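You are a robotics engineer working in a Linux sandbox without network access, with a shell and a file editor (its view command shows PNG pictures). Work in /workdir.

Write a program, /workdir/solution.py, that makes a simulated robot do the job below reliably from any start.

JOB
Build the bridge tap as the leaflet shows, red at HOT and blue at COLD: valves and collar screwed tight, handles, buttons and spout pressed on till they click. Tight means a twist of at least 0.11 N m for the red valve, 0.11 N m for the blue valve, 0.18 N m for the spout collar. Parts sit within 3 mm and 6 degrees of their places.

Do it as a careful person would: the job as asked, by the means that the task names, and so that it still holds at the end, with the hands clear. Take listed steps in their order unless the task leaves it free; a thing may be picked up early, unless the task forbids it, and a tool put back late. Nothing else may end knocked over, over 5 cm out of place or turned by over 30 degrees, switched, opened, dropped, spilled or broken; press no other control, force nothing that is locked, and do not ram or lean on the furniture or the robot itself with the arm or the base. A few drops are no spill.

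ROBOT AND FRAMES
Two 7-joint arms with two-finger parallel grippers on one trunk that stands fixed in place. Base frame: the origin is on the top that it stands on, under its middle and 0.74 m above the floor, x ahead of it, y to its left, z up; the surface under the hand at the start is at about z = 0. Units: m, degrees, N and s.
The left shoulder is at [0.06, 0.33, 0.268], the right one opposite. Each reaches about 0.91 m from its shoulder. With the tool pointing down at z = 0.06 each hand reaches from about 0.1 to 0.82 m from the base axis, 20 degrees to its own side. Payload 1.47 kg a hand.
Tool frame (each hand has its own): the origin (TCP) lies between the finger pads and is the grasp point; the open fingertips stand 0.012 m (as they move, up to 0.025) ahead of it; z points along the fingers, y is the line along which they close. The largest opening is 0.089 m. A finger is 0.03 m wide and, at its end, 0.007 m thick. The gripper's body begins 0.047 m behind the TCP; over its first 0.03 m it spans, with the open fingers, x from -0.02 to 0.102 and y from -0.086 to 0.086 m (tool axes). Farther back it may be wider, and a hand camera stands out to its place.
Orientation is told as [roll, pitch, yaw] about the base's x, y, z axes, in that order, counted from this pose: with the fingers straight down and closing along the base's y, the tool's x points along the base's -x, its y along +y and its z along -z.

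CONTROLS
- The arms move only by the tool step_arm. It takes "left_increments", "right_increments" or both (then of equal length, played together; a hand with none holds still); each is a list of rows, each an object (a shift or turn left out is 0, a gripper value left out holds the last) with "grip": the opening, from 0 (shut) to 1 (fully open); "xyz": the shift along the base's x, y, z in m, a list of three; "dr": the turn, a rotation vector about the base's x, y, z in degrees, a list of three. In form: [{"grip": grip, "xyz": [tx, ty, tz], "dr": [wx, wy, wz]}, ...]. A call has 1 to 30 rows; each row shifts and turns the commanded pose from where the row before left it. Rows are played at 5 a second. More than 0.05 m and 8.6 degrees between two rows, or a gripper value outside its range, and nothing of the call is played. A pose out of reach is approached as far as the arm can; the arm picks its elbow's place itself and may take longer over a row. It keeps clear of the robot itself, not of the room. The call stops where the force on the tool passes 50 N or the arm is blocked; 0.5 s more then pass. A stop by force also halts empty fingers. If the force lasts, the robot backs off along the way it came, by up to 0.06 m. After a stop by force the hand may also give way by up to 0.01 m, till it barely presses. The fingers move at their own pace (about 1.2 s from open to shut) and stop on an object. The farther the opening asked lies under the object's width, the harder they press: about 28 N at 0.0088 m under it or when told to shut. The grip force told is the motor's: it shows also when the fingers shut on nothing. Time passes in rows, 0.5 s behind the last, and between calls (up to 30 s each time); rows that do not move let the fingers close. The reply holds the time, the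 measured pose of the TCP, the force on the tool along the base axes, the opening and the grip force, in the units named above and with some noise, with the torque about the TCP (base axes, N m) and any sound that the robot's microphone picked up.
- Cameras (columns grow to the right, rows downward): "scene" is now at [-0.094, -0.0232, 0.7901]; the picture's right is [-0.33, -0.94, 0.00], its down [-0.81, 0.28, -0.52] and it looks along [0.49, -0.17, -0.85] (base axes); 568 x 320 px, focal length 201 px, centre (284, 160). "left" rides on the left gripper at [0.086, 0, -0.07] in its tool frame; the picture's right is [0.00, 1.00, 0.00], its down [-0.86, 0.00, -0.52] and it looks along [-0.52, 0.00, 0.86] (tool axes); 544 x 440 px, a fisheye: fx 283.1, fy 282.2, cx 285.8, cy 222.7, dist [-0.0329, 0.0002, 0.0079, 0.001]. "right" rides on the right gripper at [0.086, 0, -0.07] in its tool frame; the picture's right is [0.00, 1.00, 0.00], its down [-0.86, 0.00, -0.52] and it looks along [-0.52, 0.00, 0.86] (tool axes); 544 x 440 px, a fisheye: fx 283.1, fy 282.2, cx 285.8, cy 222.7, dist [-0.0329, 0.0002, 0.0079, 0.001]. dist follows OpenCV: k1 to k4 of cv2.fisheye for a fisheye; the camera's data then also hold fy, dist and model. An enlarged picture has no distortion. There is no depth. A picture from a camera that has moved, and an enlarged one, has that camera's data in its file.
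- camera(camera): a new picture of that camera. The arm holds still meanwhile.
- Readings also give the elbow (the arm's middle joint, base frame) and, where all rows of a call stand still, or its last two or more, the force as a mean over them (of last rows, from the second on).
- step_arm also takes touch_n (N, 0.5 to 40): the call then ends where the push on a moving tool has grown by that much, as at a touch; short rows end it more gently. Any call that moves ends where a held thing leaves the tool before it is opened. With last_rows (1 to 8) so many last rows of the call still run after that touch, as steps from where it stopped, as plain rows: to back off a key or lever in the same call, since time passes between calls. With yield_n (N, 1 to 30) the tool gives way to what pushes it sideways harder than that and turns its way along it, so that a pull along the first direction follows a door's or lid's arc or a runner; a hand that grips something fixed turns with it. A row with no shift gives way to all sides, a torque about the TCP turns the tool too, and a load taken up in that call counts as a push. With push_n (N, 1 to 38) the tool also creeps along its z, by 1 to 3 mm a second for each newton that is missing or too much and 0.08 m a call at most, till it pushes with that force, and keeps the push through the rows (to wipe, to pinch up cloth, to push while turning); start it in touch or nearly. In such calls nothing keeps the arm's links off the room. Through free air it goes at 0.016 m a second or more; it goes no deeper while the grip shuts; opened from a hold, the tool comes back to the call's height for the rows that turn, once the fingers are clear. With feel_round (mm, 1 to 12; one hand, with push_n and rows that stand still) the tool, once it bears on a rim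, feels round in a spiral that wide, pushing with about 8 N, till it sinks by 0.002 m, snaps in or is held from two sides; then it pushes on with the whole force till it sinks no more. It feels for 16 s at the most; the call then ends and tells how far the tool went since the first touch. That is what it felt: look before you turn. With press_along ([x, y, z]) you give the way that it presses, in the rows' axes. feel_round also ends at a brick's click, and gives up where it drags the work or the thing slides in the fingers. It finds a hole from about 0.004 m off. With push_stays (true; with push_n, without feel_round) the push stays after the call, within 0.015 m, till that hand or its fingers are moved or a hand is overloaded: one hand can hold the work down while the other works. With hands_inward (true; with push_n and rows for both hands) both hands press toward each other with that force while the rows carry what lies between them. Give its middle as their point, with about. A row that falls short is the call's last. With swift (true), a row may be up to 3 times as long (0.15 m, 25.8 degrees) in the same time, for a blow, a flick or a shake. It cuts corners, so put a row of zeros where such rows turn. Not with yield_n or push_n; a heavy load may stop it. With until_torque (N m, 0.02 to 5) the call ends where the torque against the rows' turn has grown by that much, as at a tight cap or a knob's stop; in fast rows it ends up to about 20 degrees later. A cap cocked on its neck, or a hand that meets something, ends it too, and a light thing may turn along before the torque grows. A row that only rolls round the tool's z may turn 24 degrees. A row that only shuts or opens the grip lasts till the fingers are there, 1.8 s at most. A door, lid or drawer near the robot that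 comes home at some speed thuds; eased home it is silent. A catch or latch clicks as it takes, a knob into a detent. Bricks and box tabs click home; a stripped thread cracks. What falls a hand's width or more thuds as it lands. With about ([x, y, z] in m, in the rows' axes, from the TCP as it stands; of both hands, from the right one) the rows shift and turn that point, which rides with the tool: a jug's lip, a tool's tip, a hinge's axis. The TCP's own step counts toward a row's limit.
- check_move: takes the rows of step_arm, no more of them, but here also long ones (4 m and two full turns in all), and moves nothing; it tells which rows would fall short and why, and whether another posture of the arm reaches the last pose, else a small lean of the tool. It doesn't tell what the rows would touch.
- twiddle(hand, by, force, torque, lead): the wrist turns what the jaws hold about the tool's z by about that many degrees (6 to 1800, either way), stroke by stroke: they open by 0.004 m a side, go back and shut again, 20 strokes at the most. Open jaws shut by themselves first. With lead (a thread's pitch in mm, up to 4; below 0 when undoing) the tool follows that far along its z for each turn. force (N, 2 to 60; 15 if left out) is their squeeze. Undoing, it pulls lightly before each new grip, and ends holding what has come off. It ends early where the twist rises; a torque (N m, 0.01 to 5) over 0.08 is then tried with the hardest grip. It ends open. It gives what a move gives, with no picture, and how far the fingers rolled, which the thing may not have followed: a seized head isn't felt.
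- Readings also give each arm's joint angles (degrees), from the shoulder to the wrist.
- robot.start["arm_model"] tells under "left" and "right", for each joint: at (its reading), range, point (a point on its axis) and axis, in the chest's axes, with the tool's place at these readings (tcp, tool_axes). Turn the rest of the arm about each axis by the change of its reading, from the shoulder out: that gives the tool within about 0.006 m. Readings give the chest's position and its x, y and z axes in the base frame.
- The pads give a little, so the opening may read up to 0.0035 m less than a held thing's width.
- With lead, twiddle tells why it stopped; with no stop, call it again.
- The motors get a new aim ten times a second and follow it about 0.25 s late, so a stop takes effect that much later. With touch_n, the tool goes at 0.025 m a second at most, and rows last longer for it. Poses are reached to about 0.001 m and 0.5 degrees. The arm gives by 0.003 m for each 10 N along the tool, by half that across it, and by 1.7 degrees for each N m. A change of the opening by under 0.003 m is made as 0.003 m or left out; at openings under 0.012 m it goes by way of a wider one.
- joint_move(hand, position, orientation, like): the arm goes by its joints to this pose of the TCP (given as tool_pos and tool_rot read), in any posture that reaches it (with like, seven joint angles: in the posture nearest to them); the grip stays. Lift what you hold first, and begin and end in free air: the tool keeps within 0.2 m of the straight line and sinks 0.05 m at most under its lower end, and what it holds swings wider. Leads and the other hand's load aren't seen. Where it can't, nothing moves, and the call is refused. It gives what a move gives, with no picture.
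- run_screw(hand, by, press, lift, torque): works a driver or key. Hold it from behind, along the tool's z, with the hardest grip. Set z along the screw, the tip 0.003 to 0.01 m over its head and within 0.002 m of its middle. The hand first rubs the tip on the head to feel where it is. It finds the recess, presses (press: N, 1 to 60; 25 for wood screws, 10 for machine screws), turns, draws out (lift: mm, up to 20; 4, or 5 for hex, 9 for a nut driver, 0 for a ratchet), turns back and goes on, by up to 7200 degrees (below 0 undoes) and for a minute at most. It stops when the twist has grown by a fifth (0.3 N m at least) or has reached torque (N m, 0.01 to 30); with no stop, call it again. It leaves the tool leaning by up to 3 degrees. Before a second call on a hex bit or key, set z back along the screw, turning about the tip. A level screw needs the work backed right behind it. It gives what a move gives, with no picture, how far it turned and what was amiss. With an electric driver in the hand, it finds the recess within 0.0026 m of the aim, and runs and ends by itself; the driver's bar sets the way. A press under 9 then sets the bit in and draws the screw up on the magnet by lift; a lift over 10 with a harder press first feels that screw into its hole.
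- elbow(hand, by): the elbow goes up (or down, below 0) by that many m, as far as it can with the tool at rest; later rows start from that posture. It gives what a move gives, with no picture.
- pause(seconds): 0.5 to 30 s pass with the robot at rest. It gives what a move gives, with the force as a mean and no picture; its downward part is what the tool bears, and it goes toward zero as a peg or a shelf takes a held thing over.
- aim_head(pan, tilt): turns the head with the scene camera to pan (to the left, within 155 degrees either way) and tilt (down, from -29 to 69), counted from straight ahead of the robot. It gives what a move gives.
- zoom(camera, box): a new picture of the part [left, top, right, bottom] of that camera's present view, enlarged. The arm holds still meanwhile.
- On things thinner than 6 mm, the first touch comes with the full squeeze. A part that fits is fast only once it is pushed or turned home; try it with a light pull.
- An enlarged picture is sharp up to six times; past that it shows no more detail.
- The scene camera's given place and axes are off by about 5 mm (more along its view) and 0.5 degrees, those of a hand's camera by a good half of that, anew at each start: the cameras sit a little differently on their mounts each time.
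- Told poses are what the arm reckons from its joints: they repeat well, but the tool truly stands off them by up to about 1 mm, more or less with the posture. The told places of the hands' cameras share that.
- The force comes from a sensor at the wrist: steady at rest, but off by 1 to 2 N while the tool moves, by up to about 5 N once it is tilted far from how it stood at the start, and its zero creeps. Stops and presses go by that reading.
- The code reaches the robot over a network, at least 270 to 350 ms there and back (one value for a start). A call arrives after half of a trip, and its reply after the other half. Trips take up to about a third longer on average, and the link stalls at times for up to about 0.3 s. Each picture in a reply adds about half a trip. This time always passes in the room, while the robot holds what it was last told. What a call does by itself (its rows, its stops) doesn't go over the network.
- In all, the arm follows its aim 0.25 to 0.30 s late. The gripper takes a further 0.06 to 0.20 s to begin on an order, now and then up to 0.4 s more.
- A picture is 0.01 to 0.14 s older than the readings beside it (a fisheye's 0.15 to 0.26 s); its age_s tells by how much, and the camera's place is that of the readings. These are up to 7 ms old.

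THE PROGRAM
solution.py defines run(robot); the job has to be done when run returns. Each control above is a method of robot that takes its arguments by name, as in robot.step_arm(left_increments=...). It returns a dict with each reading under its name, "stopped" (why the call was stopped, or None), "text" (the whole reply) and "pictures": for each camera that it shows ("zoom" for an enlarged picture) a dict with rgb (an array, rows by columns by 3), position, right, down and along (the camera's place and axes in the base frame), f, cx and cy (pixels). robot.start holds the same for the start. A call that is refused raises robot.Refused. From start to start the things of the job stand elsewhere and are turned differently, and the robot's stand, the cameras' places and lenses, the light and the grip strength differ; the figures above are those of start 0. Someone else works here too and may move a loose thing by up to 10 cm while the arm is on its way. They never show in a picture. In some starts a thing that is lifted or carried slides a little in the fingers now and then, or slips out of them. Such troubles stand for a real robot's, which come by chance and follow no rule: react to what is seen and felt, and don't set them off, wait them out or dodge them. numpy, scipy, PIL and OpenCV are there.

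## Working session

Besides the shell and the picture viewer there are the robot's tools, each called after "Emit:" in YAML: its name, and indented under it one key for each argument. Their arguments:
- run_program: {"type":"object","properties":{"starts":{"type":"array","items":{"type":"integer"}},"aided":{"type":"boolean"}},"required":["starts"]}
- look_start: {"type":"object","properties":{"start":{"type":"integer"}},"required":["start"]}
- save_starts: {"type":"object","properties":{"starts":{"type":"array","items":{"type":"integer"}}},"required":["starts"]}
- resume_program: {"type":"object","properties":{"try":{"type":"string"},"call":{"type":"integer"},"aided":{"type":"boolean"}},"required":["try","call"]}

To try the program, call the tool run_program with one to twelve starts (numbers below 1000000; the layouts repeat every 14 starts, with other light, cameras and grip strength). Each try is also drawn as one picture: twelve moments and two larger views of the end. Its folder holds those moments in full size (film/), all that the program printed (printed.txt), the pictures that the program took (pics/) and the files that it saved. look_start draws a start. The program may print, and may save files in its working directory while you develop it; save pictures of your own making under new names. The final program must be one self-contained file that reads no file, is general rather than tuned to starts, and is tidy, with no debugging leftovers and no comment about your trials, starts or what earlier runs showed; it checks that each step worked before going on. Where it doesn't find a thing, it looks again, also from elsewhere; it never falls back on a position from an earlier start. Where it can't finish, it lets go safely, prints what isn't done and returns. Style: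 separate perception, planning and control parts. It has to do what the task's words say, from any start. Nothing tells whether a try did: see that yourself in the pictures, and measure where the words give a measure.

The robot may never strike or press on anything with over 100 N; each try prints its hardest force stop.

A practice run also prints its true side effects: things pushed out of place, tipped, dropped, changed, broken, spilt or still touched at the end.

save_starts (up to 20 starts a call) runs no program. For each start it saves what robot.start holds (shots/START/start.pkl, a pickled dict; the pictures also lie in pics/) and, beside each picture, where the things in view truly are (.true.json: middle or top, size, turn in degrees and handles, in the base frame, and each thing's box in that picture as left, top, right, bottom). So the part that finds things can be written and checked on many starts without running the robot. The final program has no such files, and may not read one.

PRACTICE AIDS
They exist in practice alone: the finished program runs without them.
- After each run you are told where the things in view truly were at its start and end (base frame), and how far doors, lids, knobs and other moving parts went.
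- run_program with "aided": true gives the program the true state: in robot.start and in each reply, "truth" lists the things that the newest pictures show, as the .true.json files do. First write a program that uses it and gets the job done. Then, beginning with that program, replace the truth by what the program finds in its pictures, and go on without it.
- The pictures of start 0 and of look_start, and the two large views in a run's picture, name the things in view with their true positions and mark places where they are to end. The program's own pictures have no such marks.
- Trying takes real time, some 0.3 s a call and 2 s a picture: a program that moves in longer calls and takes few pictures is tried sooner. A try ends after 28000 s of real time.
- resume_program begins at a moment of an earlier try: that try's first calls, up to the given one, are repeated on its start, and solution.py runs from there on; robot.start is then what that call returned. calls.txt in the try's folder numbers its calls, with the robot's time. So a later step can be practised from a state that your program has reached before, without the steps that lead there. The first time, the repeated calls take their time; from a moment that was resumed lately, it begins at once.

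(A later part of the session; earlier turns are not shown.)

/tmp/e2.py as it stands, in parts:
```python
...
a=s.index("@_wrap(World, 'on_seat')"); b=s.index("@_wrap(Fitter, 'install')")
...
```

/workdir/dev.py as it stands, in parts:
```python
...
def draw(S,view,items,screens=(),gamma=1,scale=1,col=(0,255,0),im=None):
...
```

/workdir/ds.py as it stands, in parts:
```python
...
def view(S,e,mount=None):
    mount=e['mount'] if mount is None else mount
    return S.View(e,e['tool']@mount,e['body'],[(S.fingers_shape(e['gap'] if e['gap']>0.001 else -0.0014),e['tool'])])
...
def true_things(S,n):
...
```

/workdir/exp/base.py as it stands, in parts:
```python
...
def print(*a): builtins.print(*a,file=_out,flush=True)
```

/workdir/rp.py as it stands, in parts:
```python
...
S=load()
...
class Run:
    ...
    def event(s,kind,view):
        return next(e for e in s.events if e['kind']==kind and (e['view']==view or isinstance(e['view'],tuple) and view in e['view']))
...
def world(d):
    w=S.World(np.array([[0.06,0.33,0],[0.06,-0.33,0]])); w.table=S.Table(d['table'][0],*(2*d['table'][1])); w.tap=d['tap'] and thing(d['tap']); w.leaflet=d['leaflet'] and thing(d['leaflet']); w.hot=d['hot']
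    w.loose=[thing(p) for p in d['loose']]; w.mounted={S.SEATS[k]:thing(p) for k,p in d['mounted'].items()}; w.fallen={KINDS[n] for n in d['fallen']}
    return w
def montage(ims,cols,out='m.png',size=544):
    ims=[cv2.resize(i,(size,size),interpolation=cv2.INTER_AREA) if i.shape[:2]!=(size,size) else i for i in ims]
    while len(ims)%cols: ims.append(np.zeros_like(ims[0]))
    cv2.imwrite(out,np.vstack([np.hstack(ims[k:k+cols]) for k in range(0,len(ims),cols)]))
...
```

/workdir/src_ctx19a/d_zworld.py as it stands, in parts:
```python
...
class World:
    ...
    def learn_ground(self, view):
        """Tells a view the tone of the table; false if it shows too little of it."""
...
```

```bash
cd /workdir && cat src/d_zfind.py
```

```text
def grown(mask, pixels):
    return cv2.dilate(mask, np.ones((2 * int(pixels + 0.5) + 1,) * 2, np.uint8)) > 0


class Evidence:
    """What a view shows of each colour that neither the table nor the things known so far account for."""

    def __init__(self, view, table, things=()):
        self.view, self.things, self.explained = view, [], view.likeness[..., 0].copy()
        top = Shape([Prism(rectangle(*np.outer(table.half - 0.015, (-1, 1)).ravel() / MM), -1, 0)], 1)
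        self.open = ~view.blind & (silhouette(view, top, table.place) > 0)
        self.open[[0, -1]] = self.open[:, [0, -1]] = False
        for shape, place in view.screens:
            self.open &= ~grown(silhouette(view, shape, place), 0.001 * view.scale(place[:3, 3]))
        self.gains = view.likeness - self.explained[..., None]
        self.gains[~self.open] = 0
        for thing in things:
            self.add(thing)

    def add(self, thing):
        """Accounts for a thing. Others may stand before its wooden parts, or be hidden behind it."""
        view, shape = self.view, thing.kind.shape
        for colour in shape.colours:
            mask = silhouette(view, shape, thing.place, colour=colour)
            at = np.nonzero(grown(mask, (0.0015 + 0.015 * shape.radius) * view.scale(thing.middle)) & self.open)
            likeness = view.likeness[at]
            own = np.sqrt(likeness[:, COLOURS.index(colour)]) if colour == "wood" else 1
            self.explained[at] = np.maximum(self.explained[at], own)
            self.gains[at] = np.maximum(likeness - self.explained[at][:, None], 0)
        self.things.append(thing)

    def reveal(self, kind):
        """Takes the main colour of a kind to be unexplained again, as such a thing may be before those known so far."""
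        likeness = self.view.likeness[..., kind.shape.main_colour]
        self.gains[..., kind.shape.main_colour] = (likeness - self.view.likeness[..., 0]) * self.open

    def gain(self, points, colours, shifts=np.zeros(3)):
        """How much better these colours would explain the picture at these points, moved by each of the shifts."""
        view = self.view
        lens = view.camera[:3, :3] @ np.array([[view.f, 0, 0], [0, view.f, 0], [*(view.centre + 0.5), 1]])
        a, b = np.float32((points - view.eye) @ lens), np.float32(shifts @ lens)[..., None, :]
        depth = np.maximum(a[..., 2] + b[..., 2], 0.005)
        column, row = (np.clip((a[..., k] + b[..., k]) / depth, 0, view.size[k] - 1).astype(np.int32) for k in (0, 1))
        return np.float32(self.gains.ravel()[(row * view.size[0] + column) * len(COLOURS) + colours])

    def near(self, points, kind):
        """Which points appear close to unexplained pixels of a kind's main colour."""
        view, colour = self.view, kind.shape.main_colour
        step = 1 + int(0.0015 * view.f / view.eye[2])
        blur = 1 + int(kind.shape.radius * view.f / view.eye[2] / step)
        news = cv2.blur(np.maximum(np.float32(self.gains[::step, ::step, colour]), 0), (blur, blur))
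        pixels = view.project(points)
        return view.shows(pixels) & (view.read(news, np.minimum(pixels / step, np.array(news.shape[::-1]) - 1)) > 0.08)


def floor_under(points, kind, upright, things):
    """The height at which a thing of a kind would rest at each of these points."""
    floor = np.zeros(len(points))
    for thing in things:
        top = thing.kind.shape.pieces[0]
        if top.colour == "wood" and kind.holds:
            over = top.holds(apply(inverse(thing.place), points * (1, 1, 0) + UP * top.high / 2), 0)
            floor[over] = thing.kind.hole[2] if upright and kind.bed is thing.kind else top.high
    return floor


def settled(shape, T, floor):
    """A pose moved up or down till the shape rests at a height."""
    return raised(T, floor - (shape.cloud @ T[2, :3]).min() - T[2, 3])


def shown(view, shape, T, stride):
    """The surface samples of a shape that face a view, their colours, and the areas that they present to it."""
    points, normals, colours, area = shape.skin
    points, eye = points[::stride], apply(inverse(T), view.eye)
    nearness = np.linalg.norm(eye - shape.middle) / np.linalg.norm(eye - points, axis=1)
    areas = (unit(eye - points) * normals[::stride]).sum(1) * nearness ** 2 * area * stride
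    index = np.flatnonzero(areas > 0)
    index = index[~shape.hides(points[index], eye)]
    return points[index], colours[::stride][index], areas[index]


def spacing_of(kind):
    """How closely the table is searched for a kind of thing."""
    return float(np.clip(kind.shape.radius / 12, 0.004, 0.02))


def sharpened(evidences, thing):
    """A thing slid and turned a little, to where it explains most."""
    shape, T = thing.kind.shape, thing.place
    pivot, swings = pose(shape.middle), (0, -1, 1, -2, 2) if abs(T[2, 2]) < 0.7 or thing.kind.period else (0,)
    steps = np.array(list(itertools.product(range(-2, 3), range(-2, 3), [0], [0], [0], swings)), float)
    steps[:, 5] *= 1.5 / shape.radius
    for size in (0.7, 0.35, 0.18):
        poses, gains = nudged(T @ pivot, steps * size * spacing_of(thing.kind)) @ inverse(pivot), 0
        for evidence in evidences:
            points, colours, areas = shown(evidence.view, shape, T, 1)
            gains = gains + evidence.gain(apply(poses, points), colours) @ areas
        T = poses[gains.argmax()]
    return Thing(thing.kind, T)


def holes_for(kind, things):
    """The places where a thing of a kind can stand in one of these things."""
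    holes = [apply(thing.place @ turned(UP, turn), thing.kind.hole)
             for thing in things if thing.kind is kind.bed for turn in (0, 180)]
    return np.reshape(holes, (-1, 3))


def rest_poses(kind, tilt, roll, pitch):
    """The poses, about a pitch apart round the vertical, in which a thing rests so on the table at the origin."""
    rest = spin((0, 1, 0), tilt) @ spin(UP, roll)
    rest = settled(kind.shape, pose(-rest @ kind.shape.middle * (tilt != 0), rest), 0)
    period = 360 if tilt % 180 else kind.period
    return [turned(UP, yaw) @ rest for yaw in np.linspace(0, period, max(1, round(period / pitch)), endpoint=False)]


def sightings(evidences, kind, rests, table, bases):
    """Rough poses at which a thing of a kind would explain much, each with the area that it would."""
    points, normals, colours, area = kind.shape.skin
    spacing, found = spacing_of(kind), []
    grid = table.cells(spacing)
    for tilt, roll in rests:
        poses = rest_poses(kind, tilt, roll, np.degrees(1.3 * spacing / kind.shape.radius) + 5)
        rest, cells = poses[0], grid + UP * floor_under(grid, kind, False, bases)[:, None]
        if kind.bed and tilt == 0:
            cells = np.vstack([holes_for(kind, bases), cells[:0 if kind is SPOUT else None]])
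        middles = cells + UP * apply(rest, kind.shape.middle)[2]
        cells = cells[np.any([evidence.near(middles, kind) for evidence in evidences], axis=0)]
        some = np.flatnonzero(normals @ rest[2, :3] > -0.4)[::9]
        gains, whole = np.zeros((2, len(poses), len(cells)))
        for evidence in evidences:
            sight = np.float32(unit(evidence.view.eye - cells) * area * 9)
            for k, T in enumerate(poses):
                facing = np.maximum(sight @ np.float32(T[:3, :3] @ normals[some].T), 0)
                gains[k] += (evidence.gain(apply(T, points[some]), colours[some], cells) * facing).sum(1)
                whole[k] = np.maximum(whole[k], facing.sum(1))
        gains[gains < (0.1 if usual(Thing(kind, rest)) else 0.3) * whole] = 0
        for _ in range(8):
            if gains.max(initial=0) > 0:
                k, cell = np.unravel_index(gains.argmax(), gains.shape)
                found.append((gains[k, cell], Thing(kind, shifted(poses[k], cells[cell]))))
                gains[:, np.linalg.norm(cells - cells[cell], axis=1) < min(0.6 * kind.shape.radius, 0.05)] = 0
    return sorted(found, key=lambda sighting: -sighting[0])


def resting(thing, T, floor):
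    """The place function for a thing that rests at a height and may slide, turn and rock."""
    kind, axis = thing.kind, T[:3, 2]
    lying = abs(axis[2]) < 0.94
    turns = [UP * np.degrees(0.003 / kind.shape.radius)] if lying or kind.period else []
    if lying and kind is not SPOUT:
        turns += [unit(np.cross(UP, axis)) * 4] + [axis * 15] * (kind.period > 0)
    elif kind.bed and not lying:
        turns += [(1.5, 0, 0), (0, 1.5, 0)]
    place, count = freed(T, np.eye(3)[:2] * 0.003, turns, kind.shape.middle)
    return (lambda numbers: settled(kind.shape, place(numbers), floor)), count


def refined(views, thing, others, slacks=()):
    """A thing moved from a rough pose to where its edges are in the views, after a search as wide as each slack."""
    shape, T, screens = thing.kind.shape, thing.place, [other.screen for other in others]
    bearing = shape.middle if abs(T[2, 2]) < 0.3 else UP * thing.kind.height * (T[2, 2] < 0)
    floor = floor_under(apply(T, [bearing]), thing.kind, T[2, 2] > 0.94, others)[0]
    for slack in slacks:
        offsets = np.linspace(-slack, slack, 11)
        steps = np.array(list(itertools.product(offsets, offsets, [0], [0], [0], offsets / shape.radius)))
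        T = best_supported([Trace(view, shape, T, screens, most=100) for view in views], nudged(T, steps), slack / 8)
    for reaches in ((0.004, 0.003, 0.002), (0.002, 0.0012, 0.0008)):
        traces = [Trace(view, shape, T, screens, most=150) for view in views]
        T = fit(traces, *resting(thing, T, floor), reaches)[0]
    return Thing(thing.kind, T)


def propped(thing, others):
    """Whether a thing can stay as it is: the spout stands only in a hole of its block."""
    misses = np.linalg.norm(holes_for(thing.kind, others) - thing.place[:3, 3], axis=1)
    return thing.kind is not SPOUT or thing.place[2, 2] < 0.7 or misses.min(initial=1) < 0.01


@dataclass
class Rating:
    """How a view bears out a thing.

    seen is the share of it in sight, colour and edges tell how well these agree, clear is the share
    of its surroundings that is accounted for, and news the share of it that nothing else explains.
    """
    seen: float = 0.0
    colour: float = 0.0
    edges: float = 0.0
    clear: float = 0.0
    news: float = 0.0
    area: float = 0.0

    @property
    def fair(self):
        return self.seen > 0.4 and self.edges > 0.38 and (self.colour > 0.5 or self.colour > 0.35 and self.edges > 0.55)

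    @property
    def good(self):
        return self.fair and self.news > 0.12

    @property
    def sure(self):
        return self.good and self.seen > 0.85 and self.clear > 0.75 and self.edges > 0.45

    @property
    def merit(self):
        return self.news * self.area * self.edges ** 2 * self.clear


def rate(evidence, thing):
    """The rating of a thing in a view. On the tap's base, what is white may take on the tinge of the wood."""
    view, screens = evidence.view, [other.screen for other in evidence.things]
    points, colours, areas = shown(view, *thing.screen, 3)
    index, trace = unhidden(view, apply(thing.place, points), screens), Trace(view, *thing.screen, screens, most=150)
    if len(index) == 0 or len(trace) < 10 or not propped(thing, evidence.things):
        return Rating()
    points, colours, weights = apply(thing.place, points[index]), colours[index], areas[index]
    likeness = view.read(view.likeness, view.project(points))
    tinged = (colours == COLOURS.index("white")) * (thing.middle[2] > 0.03) * likeness[:, COLOURS.index("wood")]
    likeness = np.maximum(likeness[np.arange(len(index)), colours], 0.6 * tinged)
    rim, normals = trace.drawn(thing.place)
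    halo = np.vstack([rim + normals * side * 0.003 * trace.scale for side in (-1, 1)])
    mask = silhouette(view, *thing.screen)
    inside = [view.read(mask, halo + off * 0.002 * trace.scale) for off in np.vstack([np.eye(2), -np.eye(2)])]
    halo = halo[~np.any(inside, axis=0) & view.read(evidence.open, halo)]
    return Rating(weights.sum() / areas.sum(), weights @ likeness / weights.sum(),
                  trace.support(thing.place, 0.0006).mean(),
                  np.mean(view.read(evidence.explained, halo) > 0.25) if len(halo) else 1.0,
                  weights @ evidence.gain(points, colours) / weights.sum(), weights.sum())


def usual(thing):
    """Whether a thing rests as it was set out, and not as it may after a fall."""
    return any(abs(angle(thing.place[:3, 2], UP) - tilt) < 20 for tilt, _ in thing.kind.rests)


def winners(evidence, guesses):
    """Lets rough guesses compete for the unexplained pixels; gives those that hold."""
    queue, won = [(0.8 * gain, thing, None) for gain, thing in guesses], []
    while queue:
        _, thing, rivals = queue.pop(max(range(len(queue)), key=lambda k: queue[k][0]))
        if rivals is None:
            points, colours, areas = shown(evidence.view, *thing.screen, 7)
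            if evidence.gain(apply(thing.place, points), colours) @ areas <= 0.1 * areas.sum():
                continue
            roughs = [sharpened([evidence], thing)] + ([thing] if thing.trust > 0 else [])
            thing = max((refined([evidence.view], rough, evidence.things) for rough in roughs),
                        key=lambda option: rate(evidence, option).merit)
        rating = rate(evidence, thing)
        if rating.good and rivals == len(won):
            thing.trust = rating.sure + rating.seen * rating.edges * rating.clear
            evidence.add(thing)
            won.append(thing)
        elif rating.good:
            queue.append((rating.merit * (1 if usual(thing) else 0.7), thing, len(won)))
    return won


def slid(evidence, thing, slack):
    """A thing slid level, by up to a slack, to where it explains most in a view; and its promise there.

    That is the area that it explains, weighted by how well its edges agree near by.
    """
    offsets, slides = np.linspace(-slack, slack, 17), np.arange(-6, 7, 2) * MM
    shifts = np.array(list(itertools.product(offsets, offsets, [0])))
    points, colours, areas = shown(evidence.view, *thing.screen, 3)
    gains = evidence.gain(apply(thing.place, points), colours, shifts) @ areas
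    thing = Thing(thing.kind, shifted(thing.place, shifts[gains.argmax()]))
    trace = Trace(evidence.view, *thing.screen, [other.screen for other in evidence.things], most=60)
    nearby = nudged(thing.place, np.array(list(itertools.product(slides, slides, [0], [0], [0], [0]))))
    return thing, gains.max() * trace.support(nearby, 0.001).mean(1).max() ** 2 if len(trace) else 0.0


def snapped(evidence, thing):
    """A thing slid level and turned a little about the vertical, till it lies on the edges in a view."""
    shape, T, screens = thing.kind.shape, thing.place, [other.screen for other in evidence.things]
    slides, twists = range(-7, 8), np.arange(-2, 3) / shape.radius
    steps = np.array(list(itertools.product(slides, slides, [0], [0], [0], twists)))
    trace, pivot = Trace(evidence.view, shape, T, screens, most=100), pose(shape.middle)
    T = best_supported([trace], nudged(T @ pivot, steps * MM) @ inverse(pivot), 0.0007,
                       0.01 * len(trace) * np.linalg.norm(steps[:, :2], axis=1))
    for reaches in ((0.002, 0.0012), (0.0012, 0.0008, 0.0005)):
        place = freed(T, np.eye(3)[:2] * 0.002, [UP * np.degrees(0.0008 / shape.radius)], shape.middle)
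        T = fit([Trace(evidence.view, shape, T, screens)], *place, reaches)[0]
    return Thing(thing.kind, T)


def likely_poses(evidences, guess, rests):
    """The ways in which a thing may rest so near where it is thought to; each as a list of how each view has it."""
    kind, near = guess.kind, guess.middle
    yield [refined([evidence.view], guess, evidence.things, (0.004,)) for evidence in evidences]
    foot = near * (1, 1, 0) + UP * floor_under(near[None], kind, False, evidences[0].things)
    for tilt, roll in rests:
        things = [Thing(kind, shifted(T, foot - apply(T, kind.shape.middle) * (1, 1, 0)))
                  for T in rest_poses(kind, tilt, roll, 10)]
        found = [[slid(evidence, thing, 0.01 + kind.shape.radius / 8) for evidence in evidences] for thing in things]
        promises = np.array([sum(promise for _, promise in row) for row in found])
        peaks = np.flatnonzero((promises >= np.roll(promises, 1)) & (promises >= np.roll(promises, -1)))
        for k in peaks[np.argsort(-promises[peaks])][:3]:
            yield [snapped(evidence, thing) for evidence, (thing, _) in zip(evidences, found[k])]


def best_pose(evidences, guess, rests):
    """Of the likely poses the one that the views bear out best: its merit, how each view has it, and their ratings."""
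    options = [(things, [rate(*pair) for pair in zip(evidences, things)])
               for things in likely_poses(evidences, guess, rests)]
    return max(((sum(rating.merit for rating in ratings), things, ratings) for things, ratings in options),
               key=lambda option: option[0])


def examined(evidences, thing):
    """A thing that may have fallen, as it rests by views from several sides; or None if they do not bear it out."""
    kind = thing.kind
    merit, things, ratings = best_pose(evidences, thing, kind.rests + kind.falls)
    if kind.leans and (len(evidences) > 1 or not ratings[0].good):
        propped_up = best_pose(evidences, thing, kind.leans)
        if propped_up[0] > 1.2 * merit:
            _, things, ratings = propped_up
    good = [(evidence.view.eye, one) for evidence, one, rating in zip(evidences, things, ratings) if rating.fair]
    if not good:
        return None
    middle = np.mean([one.middle for _, one in good], axis=0)
    across = np.array([np.eye(3) - np.outer(*[unit(one.middle - eye)] * 2) for eye, one in good])
    crossing = np.linalg.solve(across.sum(0) + 0.01 * np.eye(3),
                               sum(A @ (one.middle - middle) for A, (_, one) in zip(across, good)))
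    best = things[np.argmax([rating.merit for rating in ratings])]
    return Thing(thing.kind, shifted(best.place, middle + crossing * (abs(crossing[2]) > 0.004) - best.middle), 1.5)


def strays(evidence, kind, table):
    """A fallen thing of a kind, found by its edges where its colour is left unexplained; as a list of one or none."""
    tried = []
    for _, guess in sightings([evidence], kind, kind.rests + kind.falls, table, evidence.things):
        if len(tried) < 4 and all(apart(guess.middle, point) > 0.01 for point in tried):
            tried.append(guess.middle)
            thing = examined([evidence], guess)
            if thing and rate(evidence, thing).good:
                thing.trust = 0.7
                evidence.add(thing)
                return [thing]
    return []


def labelled(views, tap):
    """The tap's pose with its labels on the -x side, and the sign of y at HOT; 0 if they cannot be read."""
    spots = np.array(list(itertools.product(np.linspace(-7, 7, 6), np.linspace(-18, 18, 12), [0]))) * MM
    readings = []
    for T, hot in itertools.product((tap.place, tap.place @ turned(UP, 180)), (1, -1)):
        score = 0.0
        for view, (side, colour) in itertools.product(views, ((hot, "red"), (-hot, "blue"))):
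            points = apply(T, spots + LABEL * (1, side, 1))
            pixels = view.project(points[unhidden(view, points, [tap.screen])])
            score += view.read(view.likeness, pixels)[:, COLOURS.index(colour)].sum() / len(spots)
        readings.append((score, T, hot))
    second, best = sorted(readings, key=lambda reading: reading[0])[-2:]
    return best[1], best[2] * (best[0] > 0.25 + 2 * second[0])
```

```bash
cd /workdir && cat src/c_vision.py | sed -n 1,175p
```

```text
# ======================================================================
# PERCEPTION
# ======================================================================

# Each colour as a stretch between two pairs of colour ratios, counted from the table's, and its width.
HUES = {"table": ((0, 0), (0.1, 0.07), 0.08), "copper": ((0.12, -0.015), (0.72, 0.215), 0.09),
        "wood": ((0.22, 0.11), (0.42, 0.2), 0.065), "brass": ((0.15, 0.13), (0.4, 0.36), 0.12),
        "red": ((0.75, 0), (1.7, 0.13), 0.17), "blue": ((-0.15, -0.24), (-0.8, -0.52), 0.17),
        "white": ((0.02, -0.08), (0.16, 0), 0.08), "paper": ((0.1, -0.04), (0.24, 0.06), 0.075)}


class View:
    """A picture without distortion, with its camera's pose (x right, y down, z along).

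    body holds spheres that covered the robot when it was taken, screens the shapes and poses
    of the fingers in front of the camera, and ground the tone that the table has for this camera.
    """

    def __init__(self, picture, camera, body=np.zeros((0, 4)), screens=(), ground=None):
        self.rgb, self.camera, self.body, self.screens = picture["rgb"], camera, body, tuple(screens)
        self.f, self.centre = picture["f"], np.array([picture["cx"], picture["cy"]]) - 0.5
        self.size, self.ground, self.slopes = np.array(self.rgb.shape[1::-1]), ground, {}
        self.mast = [(MAST, np.eye(4))] if len(body) else []

    @property
    def eye(self):
        return self.camera[:3, 3]

    def tones(self):
        """Brightness and two colour ratios, on a log scale so that shade matters little."""
        log = cv2.GaussianBlur(np.log(self.rgb.astype(np.float32) + 24), (0, 0), 0.8)
        r, g, b = np.moveaxis(log, 2, 0)
        return np.dstack([(r + g + b) / 3 * 0.6, (r - g) * 1.3, (g - b) * 0.7])

    def likeness(self):
        """For each pixel and each of the colours, how much it looks like it: 0 to 1."""
        light, ratios = self.tones[..., 0] - self.ground[0], self.tones[..., 1:] - self.ground[1:]
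        maps = {"dark": np.clip(-(light + 0.45) / 0.15, 0, 1)}
        for colour, (start, end, width) in HUES.items():
            off, run = ratios - np.float32(start), np.float32(end) - np.float32(start)
            off -= np.clip(off @ run / (run @ run), 0, 1)[..., None] * run
            maps[colour] = 1 / (1 + ((off[..., 0] ** 2 + off[..., 1] ** 2) / width ** 2) ** 2)
        reach = min(int(0.035 * self.f / self.eye[2]), 120)
        around = cv2.medianBlur(np.uint8(np.clip(light * 100 + 128, 0, 255)), 2 * reach + 1)
        bright = np.clip((light - (around.astype(np.float32) - 128) / 100 - 0.03) / 0.07, 0, 1)
        maps["table"] = np.maximum(maps["table"] * (1 - 0.8 * bright), 0.5 * maps["dark"])
        for metal in ("copper", "brass"):
            maps[metal] = np.maximum(maps[metal], 0.9 * bright * maps["white"])
        maps["paper"] = np.maximum(maps["paper"], 0.6 * (1 - maps["table"]))
        maps["white"] = np.maximum(maps["white"] * (0.6 + 0.4 * bright) * (1 - maps["dark"]), 0.9 * maps["table"])
        return np.dstack([np.float16(maps.pop(colour)) for colour in COLOURS])

    def slope(self, blur):
        """The change of the tones along columns and rows over a distance of so many pixels; the newest are kept."""
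        blur = float(max(1, round(blur)))
        if blur not in self.slopes:
            self.slopes = dict(list(self.slopes.items())[-(1 if self.size[0] > 600 else 4):])
            slope = self.slopes[blur] = np.empty(self.tones.shape[:2] + (2, 3), np.float16)
            for k in range(3):
                soft = cv2.GaussianBlur(self.tones[..., k], (0, 0), blur) * (2.5 * blur)
                slope[..., 0, k], slope[..., 1, k] = np.gradient(soft, axis=(1, 0))
        return self.slopes[blur]

    def blind(self):
        """Where the robot's arms and its mast are in the picture."""
        rays = self.rays(np.stack(np.meshgrid(*(np.arange(1.5, n, 4) for n in self.size)), -1))
        ends = self.eye + rays * np.minimum(self.eye[2] / np.maximum(-rays[..., 2:], 1e-3), 3)
        mask = np.uint8([blocked(self.eye, row, self.body + (0, 0, 0, 0.003)) for row in ends])
        mask = cv2.resize(mask, tuple(self.size), interpolation=cv2.INTER_NEAREST)
        return silhouette(self, MAST, np.eye(4), mask) > 0

    def sees(self, pixels):
        """Which pixels are in the picture and not on the robot."""
        return self.shows(pixels) & ~self.read(self.blind, pixels)

    def commonest_tone(self, pixels):
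        tones = self.read(self.tones, pixels[::1 + len(pixels) // 1000])
        alike = cdist(tones * (0.1, 1, 1), tones * (0.1, 1, 1)) < 0.05
        return np.median(tones[alike[alike.sum(1).argmax()]], axis=0)

    def project(self, points):
        p = (np.asarray(points) - self.eye) @ self.camera[:3, :3]
        return self.centre + self.f * p[..., :2] / np.maximum(p[..., 2:], 0.005)

    def rays(self, pixels):
        xy = (np.asarray(pixels, float) - self.centre) / self.f
        return unit(np.concatenate([xy, np.ones_like(xy[..., :1])], -1) @ self.camera[:3, :3].T)

    def shows(self, pixels):
        column, row = pixels[..., 0], pixels[..., 1]
        return (column > 2) & (row > 2) & (column < self.size[0] - 3) & (row < self.size[1] - 3)

    def scale(self, point):
        """Pixels for each metre at this point."""
        return self.f / max((point - self.eye) @ self.camera[:3, 2], 0.02)

    def read(self, image, pixels):
        """The values of an image at the nearest pixels."""
        whole = np.clip(pixels + 0.5, 0, self.size - 1).astype(int)
        values = image[whole[..., 1], whole[..., 0]]
        return np.float32(values) if image.dtype == np.float16 else values

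    def sample(self, image, pixels):
        """The values of an image between pixels."""
        pixels = pixels.astype(np.float32)
        return cv2.remap(image, pixels[..., 0], pixels[..., 1], cv2.INTER_LINEAR,
                         borderMode=cv2.BORDER_REPLICATE)


def blocked(eye, points, spheres):
    """Which points one of the spheres hides from an eye."""
    spheres = spheres[np.linalg.norm(spheres[:, :3] - eye, axis=1) > spheres[:, 3] + 0.012]
    towards, radii, sight = np.float32(spheres[:, :3] - eye), np.float32(spheres[:, 3]), np.float32(points - eye)
    along = np.float32(unit(sight)) @ towards.T
    nearest = np.clip(along, 0, np.linalg.norm(sight, axis=-1, keepdims=True))
    return ((towards ** 2).sum(1) + nearest * (nearest - 2 * along) < radii ** 2).any(-1)


def stitched(views):
    """One view made of several that were taken from one place, with their exposures evened out."""
    first = views[0]
    corners = np.vstack([first.project(view.eye + view.rays([(3, 3), view.size - 4])) for view in views])
    low = np.sort(corners, 0)[len(corners) // 4 - 1]
    size = tuple((np.sort(corners, 0)[-len(corners) // 4] - low).astype(int))
    whole, filled = np.zeros(size[::-1] + (3,), np.float32), np.zeros(size[::-1], bool)
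    for view in views:
        ratio = first.f / view.f
        warp = np.c_[np.eye(2) * ratio, first.centre - low - ratio * view.centre]
        part = cv2.warpAffine(view.rgb.astype(np.float32) + 1, warp, size, borderValue=(np.nan,) * 3)
        here = np.isfinite(part).all(2)
        if (here & filled).any():
            part *= np.median(whole[here & filled] / part[here & filled], axis=0)
        whole[here & ~filled] = part[here & ~filled]
        filled |= here
    cx, cy = first.centre - low + 0.5
    picture = {"rgb": np.float16(whole), "f": first.f, "cx": cx, "cy": cy}
    return View(picture, first.camera, first.body, first.screens, first.ground)


def silhouette(view, shape, T, canvas=None, colour=None):
    """Marks the pixels that a shape covers, or its pieces of one colour."""
    canvas = np.zeros(view.rgb.shape[:2], np.uint8) if canvas is None else canvas
    for lump in (apply(T, lump) for lump, its in shape.lumps if colour in (None, its)):
        depth = (lump - view.eye) @ view.camera[:3, 2] - 0.01
        ahead = depth > 0
        if not ahead.any() or np.linalg.norm(lump.mean(0) - view.eye) < np.ptp(lump, axis=0).min() / 2:
            continue
        share = (depth[ahead, None] / (depth[ahead, None] - depth[~ahead]))[..., None]
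        cuts = lump[ahead, None] * (1 - share) + lump[~ahead] * share
        corners = view.project(np.vstack([lump[ahead], cuts.reshape(-1, 3)]))
        cv2.fillConvexPoly(canvas, cv2.convexHull((corners * 8).astype(np.int32)), 1, shift=3)
    return canvas


def unhidden(view, points, screens):
    """Which points the view shows, with neither the robot nor one of these shapes before them."""
    index = np.flatnonzero(view.shows(view.project(points)))
    index = index[~blocked(view.eye, points[index], view.body)]
    for shape, place in (*screens, *view.screens, *view.mast):
        into = inverse(place)
        index = index[~shape.hides(apply(into, points[index]), apply(into, view.eye))]
    return index


class Trace:
    """The edges that a shape at a pose makes in a view, kept in a frame that can then be moved."""

    def __init__(self, view, shape, T, screens=(), frame=None, most=300):
        sight = apply(inverse(T), view.eye) - shape.points
        left, right = (shape.left * sight).sum(1) > 0, (shape.right * sight).sum(1) > 0
        index = np.flatnonzero((left != right) | (shape.sharp & left))
        index = index[view.shows(view.project(apply(T, shape.points[index])))]
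```

```bash
cd /workdir && cat t103.py; cat src/i_crew.py | sed -n 1,220p; ls runs/088_start168 runs/088_start168/* | head -80
```

```text
from rp import *
np.set_printoptions(precision=2,suppress=True,linewidth=200)
r=Run('088_start168')
w0=world(r.event('update',28)['world']); blk=w0.known(S.SPOUT_BLOCK)[0]; sp=w0.known(S.SPOUT)[0]
for i in (16,24,28,29):
    e=r.event('update',i); w=world(e['world']); v=r.view(e['view']); w.learn_ground(v); ev=w.evidence_of(v)
    b=S.refined([v],S.Thing(blk.kind,blk.place),[]); print(i,'ground',v.ground,'block',S.rate(ev,b))
    ev.add(b); s=S.refined([v],S.Thing(sp.kind,sp.place),ev.things); print('   spout',S.rate(ev,s))
    px=v.project(S.apply(b.place,np.array([[-.04,.025,.04],[0,-.025,.04],[.05,-.025,.04],[0,.1,0],[0,-.1,0]]))); print('   rgb',[tuple(x) for x in v.read(v.rgb,px).tolist()], (v.read(v.tones,px)-v.ground)[:,1:].round(2).tolist())
e=r.event('update',4); w=world(e['world']); views=[r.view((4,5,6,7)),r.view((11,12,13,14))]
import ds
true=[t for t in ds.true_things(S,0) if t.kind is S.LEAFLET][0]
L=w.leaflet; w.leaflet=None; tap=w.tap; w.tap=None
for v in views: w.learn_ground(v); print(v.ground)
evs=[S.Evidence(v,w.table,[tap]) for v in views]
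t=S.refined(views,true,[tap],(0.012,))
for name,x in (('found',L),('true',t)): print(name,x.place[:2,3],S.heading(x.place[:3,0]),[S.rate(ev,x) for ev in evs])
for g,x in S.sightings(evs,S.LEAFLET,S.LEAFLET.rests,w.table,[]):
    y=S.refined(views,S.sharpened(evs,x),[tap],(0.04,0.012)); print('%.4f'%g,x.place[:2,3],'%.0f'%S.heading(x.place[:3,0]),'->',y.place[:2,3],'%.0f'%S.heading(y.place[:3,0]),[('%.2f %.2f %.5f'%(q.seen,q.edges,q.merit)) for q in (S.rate(ev,y) for ev in evs)])
class Crew:
    """Moves the two arms through the world, one at a time while the other waits, and looks at things."""

    def __init__(self, robot):
        self.link, self.rng = Link(robot), np.random.default_rng(0)
        self.hands, scene = self.link.hands, robot.start["pictures"]["scene"]
        view = View(scene, camera_pose(scene), np.vstack([hand.spheres for hand in self.hands]))
        view.ground = tone_at_mast(view)
        self.world = World(np.array([hand.arm.shoulder * (1, 1, 0) for hand in self.hands]))
        self.world.learn_table(view)
        self.calibrated, self.hints, self.cells = set(), [], PLANE[::4, ::4].reshape(-1, 3)
        self.interest = handiness(self.world.table, self.cells)
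        self.berths = {hand: self.berth_for(hand) for hand in self.hands}

    def berth_for(self, hand):
        return plan_berth(self.space(hand, FULL_GAP, hand.other.spheres), hand.joints, self.world.table)

    def space(self, hand, gap, other=None, load=None, without=None):
        """The free space of a hand; unless its spheres are given, the other arm is taken to be at its berth."""
        other = hand.other.arm.spheres(self.berths[hand.other], hand.other.gap) if other is None else other
        return Space(hand.arm, other, self.world.blocks(without), gap, load, -1.0 if self.world.leaflet else 0.27)

    def travel(self, hand, posture):
        load = cover_of(*hand.load.screen) if hand.load else None
        for hop in (0.9, 0.5, 0.3, 0.2):
            space = self.space(hand, hand.gap, hand.other.spheres, load)
            route = space.route(hand.joints, posture, hand.trail, self.rng)
            if route is None:
                break
            with contextlib.suppress(Refusal):
                if hand.follow(route, hop):
                    return
        raise NoWay(f"the {hand.side} arm found no way")

    def parked(self, hand):
        return np.linalg.norm(hand.spheres - hand.arm.spheres(self.berths[hand], hand.gap), axis=1).max() < 0.07

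    def park(self, hand):
        """Takes an arm to its berth, or to a new one if the way there is barred by now."""
        if not self.parked(hand):
            try:
                self.travel(hand, self.berths[hand])
            except NoWay:
                self.berths[hand] = self.berth_for(hand)
                self.travel(hand, self.berths[hand])

    def send(self, hand, posture, gap=None):
        """Gets the other arm out of the way, sets the fingers and takes an arm to a posture."""
        self.park(hand.other)
        if gap is not None and gap < hand.gap:
            hand.grip(gap)
        self.travel(hand, posture)
        if gap is not None and gap > hand.gap + 0.002:
            hand.grip(gap)

    def visit(self, chains, gap, without=None):
        """Takes the hand that does it best to the start of one of these chains of tool poses; gives both."""
        plans = [(hand, *self.space(hand, gap, without=without).postures(chains, hand.joints)) for hand in self.hands]
        hand, postures, costs = min(plans, key=lambda plan: plan[2].min())
        if not np.isfinite(costs).any():
            raise NoWay("neither hand can get to the work")
        self.send(hand, postures[costs.argmin()], gap)
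        return hand, chains[costs.argmin()]

    def go_looking(self, hands, eyes, cells, interest):
        """Takes one of the hands to where it sees most of interest; gives it and the cells in sight, or Nones."""
        screens, options = Obstacles(blocks_of(self.world.fixed) + MAST.blocks), []
        for hand in hands:
            space = self.space(hand, LOOKING_GAP)
            gain, posture, seen = best_lookout(space, hand.joints, screens, eyes, cells, interest)
            options.append((gain * (0.9 if self.parked(hand) else 1), hand, posture, seen))
        for gain, hand, posture, seen in sorted(options, key=lambda option: -option[0]):
            with contextlib.suppress(NoWay):
                if gain > 0:
                    self.send(hand, posture, LOOKING_GAP)
                    if hand not in self.calibrated and hand.calibrate():
                        self.calibrated.add(hand)
                    return hand, seen
        return None, None

    def look_wide(self, hands, height):
        """A view of the part of the table that has been seen least, or None."""
        world, on = self.world, self.world.table.inside(self.cells) > 0.02
        hand, seen = self.go_looking(hands, world.table.cells(0.14) + UP * height, self.cells[on], self.interest[on])
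        self.interest[on] *= self.rng.uniform(0.1, 1, on.sum()) if hand is None else 1 - 0.9 * seen
        self.interest = np.minimum(self.interest / self.interest[on].max(), 1)
        view = hand and hand.look_about()
        if view and world.learn_ground(view):
            world.learn_table(view)
            return view
        return None

    def look_near(self, hands, point, radius, offsets):
        """A view of what is within a radius of a point on the table, from one of these offsets; or None."""
        around = [point + share * radius * level(way) for share in (0.15, 0.33, 0.65) for way in range(0, 360, 60)]
        cells = self.world.underfoot(np.array([point] + around))
        hand, seen = self.go_looking(hands, point + offsets, cells, np.repeat((4.0, 1.5, 0.7, 0.3), (1, 6, 6, 6)))
        return hand.look(point, radius) if hand and seen[0] else None

    def inspect(self, point):
        """The loose things that are seen around a point from near by."""
        ring = np.array([level(way) for way in self.rng.uniform(0, 60) + np.arange(0, 360, 60)])
        for height, reach in ((0.29, 0.06), (0.4, 0.15)):
            view = self.look_near(self.hands, point, 0.14, reach * ring + UP * height)
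            if view:
                return self.world.update(view)
        return []

    def look_round(self, point, radius):
        """Views of what is within a radius of a point on the table, from up to three sides."""
        views = []
        for side in self.rng.uniform(0, 120) + np.array([0, 120, 240]):
            offsets = np.array([(height + radius) * (UP + 0.55 * level(side + off))
                                for height in (0.15, 0.24) for off in (0, -35, 35)])
            views.append(self.look_near(self.hands, point, radius, offsets))
        return [view for view in views if view]

    def look_under_bridge(self, kind):
        """Looks for a thing of a kind on the tap's base, at a slant from one side and then from the other."""
        tap = self.world.tap.place
        for side in (-1, 1):
            offsets = np.array([tap[:3, :3] @ (side * out, along, height)
                                for out, height in ((0.2, 0.22), (0.15, 0.2)) for along in self.rng.normal(0, 0.06, 4)])
            view = self.look_near(self.hands, tap[:3, 3] + UP * 0.04, 0.13, offsets)
            if view and any(thing.kind is kind for thing in self.world.update(view)):
                return

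    def read_labels(self):
        """Looks at the four corners of the tap's base, where its labels may be."""
        world, turn = self.world, self.rng.uniform(0, 60)
        corners = apply(world.tap.place, [LABEL * (x, y, 1) for x in (-1, 1) for y in (-1, 1)])
        eyes = np.array([corners.mean(0) + UP * 0.42 + 0.05 * level(turn + 60 * k) for k in range(6)])
        hand, _ = self.go_looking(self.hands, eyes, corners, np.ones(4))
        view = hand and hand.look(corners.mean(0), 0.2)
        if view and world.learn_ground(view):
            world.read_labels([view])

    def survey(self):
        """Finds the tap, the leaflet and as many of the other things as can be found."""
        world, views = self.world, []
        for count in range(8):
            view = self.look_wide([self.hands[count]] if count < 2 else self.hands, 0.5)
            if view:
                views = views[-2:] + [view]
            if world.tap is None and count >= 1:
                world.find_fixtures(views)
            while world.tap and views:
                world.update(views.pop(0))
            if world.tap and not world.hot:
                self.read_labels()
            if world.hot and (count >= 3 or not world.missing()):
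                break
        if not world.hot:
            raise Trouble("the tap with its labels was not found")
        if not world.known(SPOUT):
            with contextlib.suppress(Trouble):
                self.locate(SPOUT, looks=3)

    def wonder_about(self, point):
        """Makes the next search go to the surroundings of a point first."""
        self.hints = [point * (1, 1, 0)]
        self.interest = 0.05 + np.exp(-(np.linalg.norm(self.cells - point * (1, 1, 0), axis=1) / 0.2) ** 2)

    def verify(self, thing):
        """A thing as it is seen from near by, and from several sides if it may have fallen; or None."""
        found = [new for new in self.inspect(thing.middle) if new.kind is thing.kind]
        best = max(found, key=lambda new: new.trust - 4 * apart(new.middle, thing.middle), default=None)
        thing = best or thing
        if not self.world.upset(thing):
            return best
        return self.world.reconsider(self.look_round(thing.middle, thing.kind.shape.radius + 0.035), thing)

    def locate(self, kind, choice=0, looks=14):
        """A loose thing of a kind, freshly seen from near by."""
        world, checked = self.world, []
        for count in range(looks):
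            known = world.known(kind)
            hints = self.hints + [thing.middle for thing in world.loose if thing.kind is kind.bed or thing.trust < 1]
            hints = [hint for hint in hints if all(apart(hint, point) > 0.05 for point in checked)]
            if known:
                thing = known[choice % len(known) if known[-1].trust > 1 else 0]
                found = self.verify(thing)
                if found:
                    self.hints = []
                    return found
                self.wonder_about(thing.middle)
                thing.trust -= 1
                if thing.trust < -0.5:
                    world.forget(thing)
            elif kind in world.fallen and count % 5 == 3:
                self.look_under_bridge(kind)
            elif hints and count % 3 != 1:
                checked.append(hints[0])
                self.inspect(hints[0])
            else:
                view = self.look_wide(self.hands, 0.5 if count < 5 else 0.36)
                if count >= 4:
                    world.fallen.add(kind)
                if view:
                    world.update(view)
        raise Trouble(f"the {kind.name} was not found")


runs/088_start168/calls.txt
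runs/088_start168/film.png
runs/088_start168/log.pkl
runs/088_start168/moves.txt
runs/088_start168/out.txt
runs/088_start168/printed.txt
runs/088_start168/solution.py

runs/088_start168:
calls.txt
film
film.png
log.pkl
moves.txt
out.txt
pics
printed.txt
solution.py

runs/088_start168/film:
00_0s.png
01_12s.png
02_19s.png
03_30s.png
04_41s.png
05_48s.png
06_72s.png
07_80s.png
08_97s.png
09_115s.png
10_123s.png
11_131s.png

runs/088_start168/pics:
000_left.json
000_left.png
000_right.json
000_right.png
000_scene.json
000_scene.png
011_zoom.json
011_zoom.png
015_zoom.json
015_zoom.png
018_zoom.json
018_zoom.png
019_zoom.json
019_zoom.png
021_zoom.json
021_zoom.png
022_zoom.json
022_zoom.png
023_zoom.json
023_zoom.png
036_zoom.json
036_zoom.png
040_zoom.json
040_zoom.png
043_zoom.json
043_zoom.png
044_zoom.json
044_zoom.png
046_zoom.json
046_zoom.png
047_zoom.json
047_zoom.png
048_zoom.json
048_zoom.png
052_zoom.json
052_zoom.png
057_zoom.json
057_zoom.png
058_zoom.json
058_zoom.png
059_zoom.json
059_zoom.png
060_zoom.json
060_zoom.png
068_zoom.json
068_zoom.png
```

```bash
cd /workdir && export OMP_NUM_THREADS=1 OPENBLAS_NUM_THREADS=1 && cat > t104.py <<'EOF'
from rp import *
import time
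r=Run('088_start168')
for i,e in enumerate(r.events if hasattr(r,'events') else []):
    pass
print([a for a in dir(r) if not a.startswith('_')])
EOF
python3 t104.py; cat rp.py | head -70; cat runs/088_start168/out.txt | head -40; grep -n "LEAFLET" src/*.py | head; ls -d runs/*/log.pkl | wc -l; ls -d runs/*/log.pkl | tail -40 | tr '\n' ' '
```

```text
['dir', 'event', 'events', 'meta', 'pics', 'rgb', 'view']
"""offline replay of a run's views"""
import glob,pickle,numpy as np,cv2,sys,os,re
from PIL import Image
from dev import *
S=load()
KINDS={k.name:k for k in S.BLOCKS+S.PARTS+(S.TAP,S.LEAFLET)}
class Run:
    def __init__(s,name):
        s.dir=sorted(glob.glob('/workdir/runs/*%s'%name))[-1] if not os.path.isdir('/workdir/runs/'+name) else '/workdir/runs/'+name
        d=pickle.load(open(s.dir+'/log.pkl','rb')); s.meta={v['id']:v for v in d['views']}; s.events=d['events']
        s.pics=sorted(glob.glob(s.dir+'/pics/*_zoom.png'),key=lambda f:int(os.path.basename(f).split('_')[0]))
    def rgb(s,i):
        f=s.dir+'/v%03d.jpg'%i
        return np.array(Image.open(f if os.path.exists(f) else s.pics[i-1]).convert('RGB'))
    def view(s,i):
        if isinstance(i,tuple): return S.stitched([s.view(k) for k in i])
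        m=s.meta[i]
        v=S.View(dict(rgb=s.rgb(i),f=m['f'],cx=m['cx'],cy=m['cy']),m['camera'],m['body'],[(S.fingers_shape(m['gap']),m['tool'])]); v.id=i
        return v
    def event(s,kind,view):
        return next(e for e in s.events if e['kind']==kind and (e['view']==view or isinstance(e['view'],tuple) and view in e['view']))
def thing(p): return S.Thing(KINDS[p[0]],p[1].copy(),p[2])
def world(d):
    w=S.World(np.array([[0.06,0.33,0],[0.06,-0.33,0]])); w.table=S.Table(d['table'][0],*(2*d['table'][1])); w.tap=d['tap'] and thing(d['tap']); w.leaflet=d['leaflet'] and thing(d['leaflet']); w.hot=d['hot']
    w.loose=[thing(p) for p in d['loose']]; w.mounted={S.SEATS[k]:thing(p) for k,p in d['mounted'].items()}; w.fallen={KINDS[n] for n in d['fallen']}
    return w
def montage(ims,cols,out='m.png',size=544):
    ims=[cv2.resize(i,(size,size),interpolation=cv2.INTER_AREA) if i.shape[:2]!=(size,size) else i for i in ims]
    while len(ims)%cols: ims.append(np.zeros_like(ims[0]))
    cv2.imwrite(out,np.vstack([np.hstack(ims[k:k+cols]) for k in range(0,len(ims),cols)]))
def show(r,i,overlay=True):
    ev=[e for e in r.events if e['view']==i or isinstance(e['view'],tuple) and i in e['view']]
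    v=r.view(ev[0]['view'] if ev else i); im=draw(S,v,[],gamma=0.8); held=[]
    for e in ev if overlay else []:
        if e['kind']=='held':
            t,sh=S.in_fingers(v,thing(e['thing']),v.screens[0][1]); held=[t.screen]; draw(S,v,[t.screen],col=(255,255,0),im=im)
        if e['kind']=='align':
            w=world(e['world']); seat=S.SEATS[e['seat']]; sc=[(seat.kind.shape,p) for p in e['screens']]
            z,_=w.align(v,seat,sc); bb=[(t.kind.shape,S.raised(t.place,z)) for t in w.built]; draw(S,v,bb,bb+sc,im=im)
        if e['kind']=='on_seat':
            w=world(e['world']); t=w.on_seat(v,S.SEATS[e['seat']],e['rise']); draw(S,v,[t.screen] if t else [],[x.screen for x in w.built],col=(255,0,255),im=im)
        if e['kind']=='update':
            w=world(e['world']); draw(S,v,[t.screen for t in w.loose],col=(0,0,255),im=im); won=w.update(v); draw(S,v,[t.screen for t in won+w.fixed],im=im)
    cv2.putText(im,str(i),(5,20),0,0.7,(0,255,255),2)
    return im
if __name__=='__main__':
    a=sys.argv[1:]; plain='-p' in a; a=[x for x in a if x!='-p']; ims=[]
    for x in a:
        if not x.isdigit(): r=Run(x)
        else: ims.append(show(r,int(x),not plain))
    montage(ims,min(3,len(ims)) if len(ims)!=4 else 2)
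   0.0 table [398.8 -208.5] 45.00000000000001 [0.4305 0.7255]
  23.0 mount [1.0 2.2 -0.7][-0.0 -0.0 0.0] 0.78
  52.2 mount [0.5 -2.2 -1.2][-0.1 -0.0 0.1] 0.82
  52.2 labels 0
  52.2 fixtures ('[339.1 -294.6]', np.float64(44.6), np.int64(0)) [555.5 93.4]
  52.2  view (4, 5, 6, 7) 2.8s valve block 1.64, valve block 0.32, spout collar 1.78, valve shroud 1.71, cross handle 1.57, cross handle 1.55, blue button 1.86, red button 1.80, blue valve 1.53, red valve 1.54 | missing ['spout block', 'swan neck spout', 'valve shroud', 'nylon bush']
  52.2  view (11, 12, 13, 14) 3.2s cross handle 1.47, cross handle 1.51, blue valve 1.57, red button 1.76, red valve 1.58 | missing ['spout block', 'swan neck spout', 'valve shroud', 'nylon bush']
  73.5 labels 1
  81.1  view (16, 17, 18, 19) 3.4s valve shroud 1.80, spout collar 1.46 | missing ['spout block', 'valve block', 'swan neck spout', 'valve shroud', 'nylon bush']
  98.2  view (20, 21, 22, 23) 4.3s valve block 1.73, spout collar 1.74, blue valve 1.58, cross handle 1.43, red button 1.82, red valve 1.58, blue button 1.71 | missing ['spout block', 'swan neck spout', 'valve shroud', 'nylon bush']
 115.5  view (24, 25, 26, 27) 3.6s spout block 1.58, spout 1.63, spout collar 0.51, valve shroud 1.76, red button 1.88, red valve 1.52 | missing ['valve block', 'blue valve', 'valve shroud', 'nylon bush']
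 125.8  view 28 2.0s  | missing ['spout block', 'valve block', 'swan neck spout', 'blue valve', 'valve shroud', 'nylon bush']
 130.9  view 29 2.1s  | missing ['spout block', 'valve block', 'swan neck spout', 'blue valve', 'valve shroud', 'nylon bush']
 130.9 table [402.4 -205.0] 45.00000000000001 [0.4355 0.7255]
 130.9 [('spout collar', '[413.7 -163.3 12.7]', np.float64(0.51)), ('valve shroud', '[317.0 -501.8 15.5]', np.float64(1.76)), ('red index button', '[294.8 -116.1 7.8]', np.float64(1.88)), ('red valve', '[174.8 -208.3 12.2]', np.float64(1.52)), ('cross handle', '[65.0 -175.0 11.0]', np.float64(1.43)), ('blue index button', '[298.2 -60.4 7.8]', np.float64(1.71)), ('cross handle', '[122.7 40.4 11.0]', np.float64(1.51))]
 130.9 END troubles 0 MB [312, 157] cpu 42
src/b_parts.py:199:LEAFLET = Kind("leaflet", leaflet_shape(), 360)
src/d_zworld.py:128:        for kind, slacks in ((TAP, (0.012,)), (LEAFLET, (0.04, 0.012))):
176
runs/059_start129/log.pkl runs/060_start0/log.pkl runs/060_start2/log.pkl runs/060_start6/log.pkl runs/060_start9/log.pkl runs/061_start0/log.pkl runs/062_start0/log.pkl runs/062_start1/log.pkl runs/062_start2/log.pkl runs/062_start5/log.pkl runs/063_start4/log.pkl runs/063_start5/log.pkl runs/064_start0/log.pkl runs/064_start4/log.pkl runs/064_start5/log.pkl runs/066_start0/log.pkl runs/066_start1/log.pkl runs/066_start5/log.pkl runs/067_start0/log.pkl runs/067_start1/log.pkl runs/067_start3/log.pkl runs/067_start5/log.pkl runs/068_start5/log.pkl runs/069_start5/log.pkl runs/070_start0/log.pkl runs/070_start1/log.pkl runs/070_start2/log.pkl runs/070_start3/log.pkl runs/070_start5/log.pkl runs/071_start0/log.pkl runs/071_start1/log.pkl runs/071_start3/log.pkl runs/071_start5/log.pkl runs/072_start2/log.pkl runs/072_start5/log.pkl runs/074_start150/log.pkl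 runs/082_start150/log.pkl runs/084_start150/log.pkl runs/086_start150/log.pkl runs/088_start168/log.pkl 
```

```bash
cd /workdir && export OMP_NUM_THREADS=1 OPENBLAS_NUM_THREADS=1 && sed -n '/def leaflet_shape/,/^$/p' src/b_parts.py && cat > t104.py <<'EOF'
from rp import *
import ds
r=Run('088_start168')
e=r.event('update',4); w=world(e['world'])
true=[t for t in ds.true_things(S,0) if t.kind is S.LEAFLET][0]
ims=[]
for ids in ((4,5,6,7),(11,12,13,14),(16,17,18,19),(20,21,22,23)):
    v=r.view(ids); w.learn_ground(v)
    im=draw(S,v,[w.leaflet.screen],col=(0,0,255),gamma=1.6); draw(S,v,[true.screen],im=im); ims.append(im)
montage(ims,2,size=700)
EOF
python3 t104.py
```

```text
def leaflet_shape():
    front = pose((-0.0965, 0, 0), spin((0, 1, 0), 29.7))
    return Shape([Prism(rectangle(0, 2, -210, 210), 0, 304, front, "paper"),
                  Prism(rectangle(-95, 97, -210, 210), 0, 2, colour="paper")], 0.005)
```

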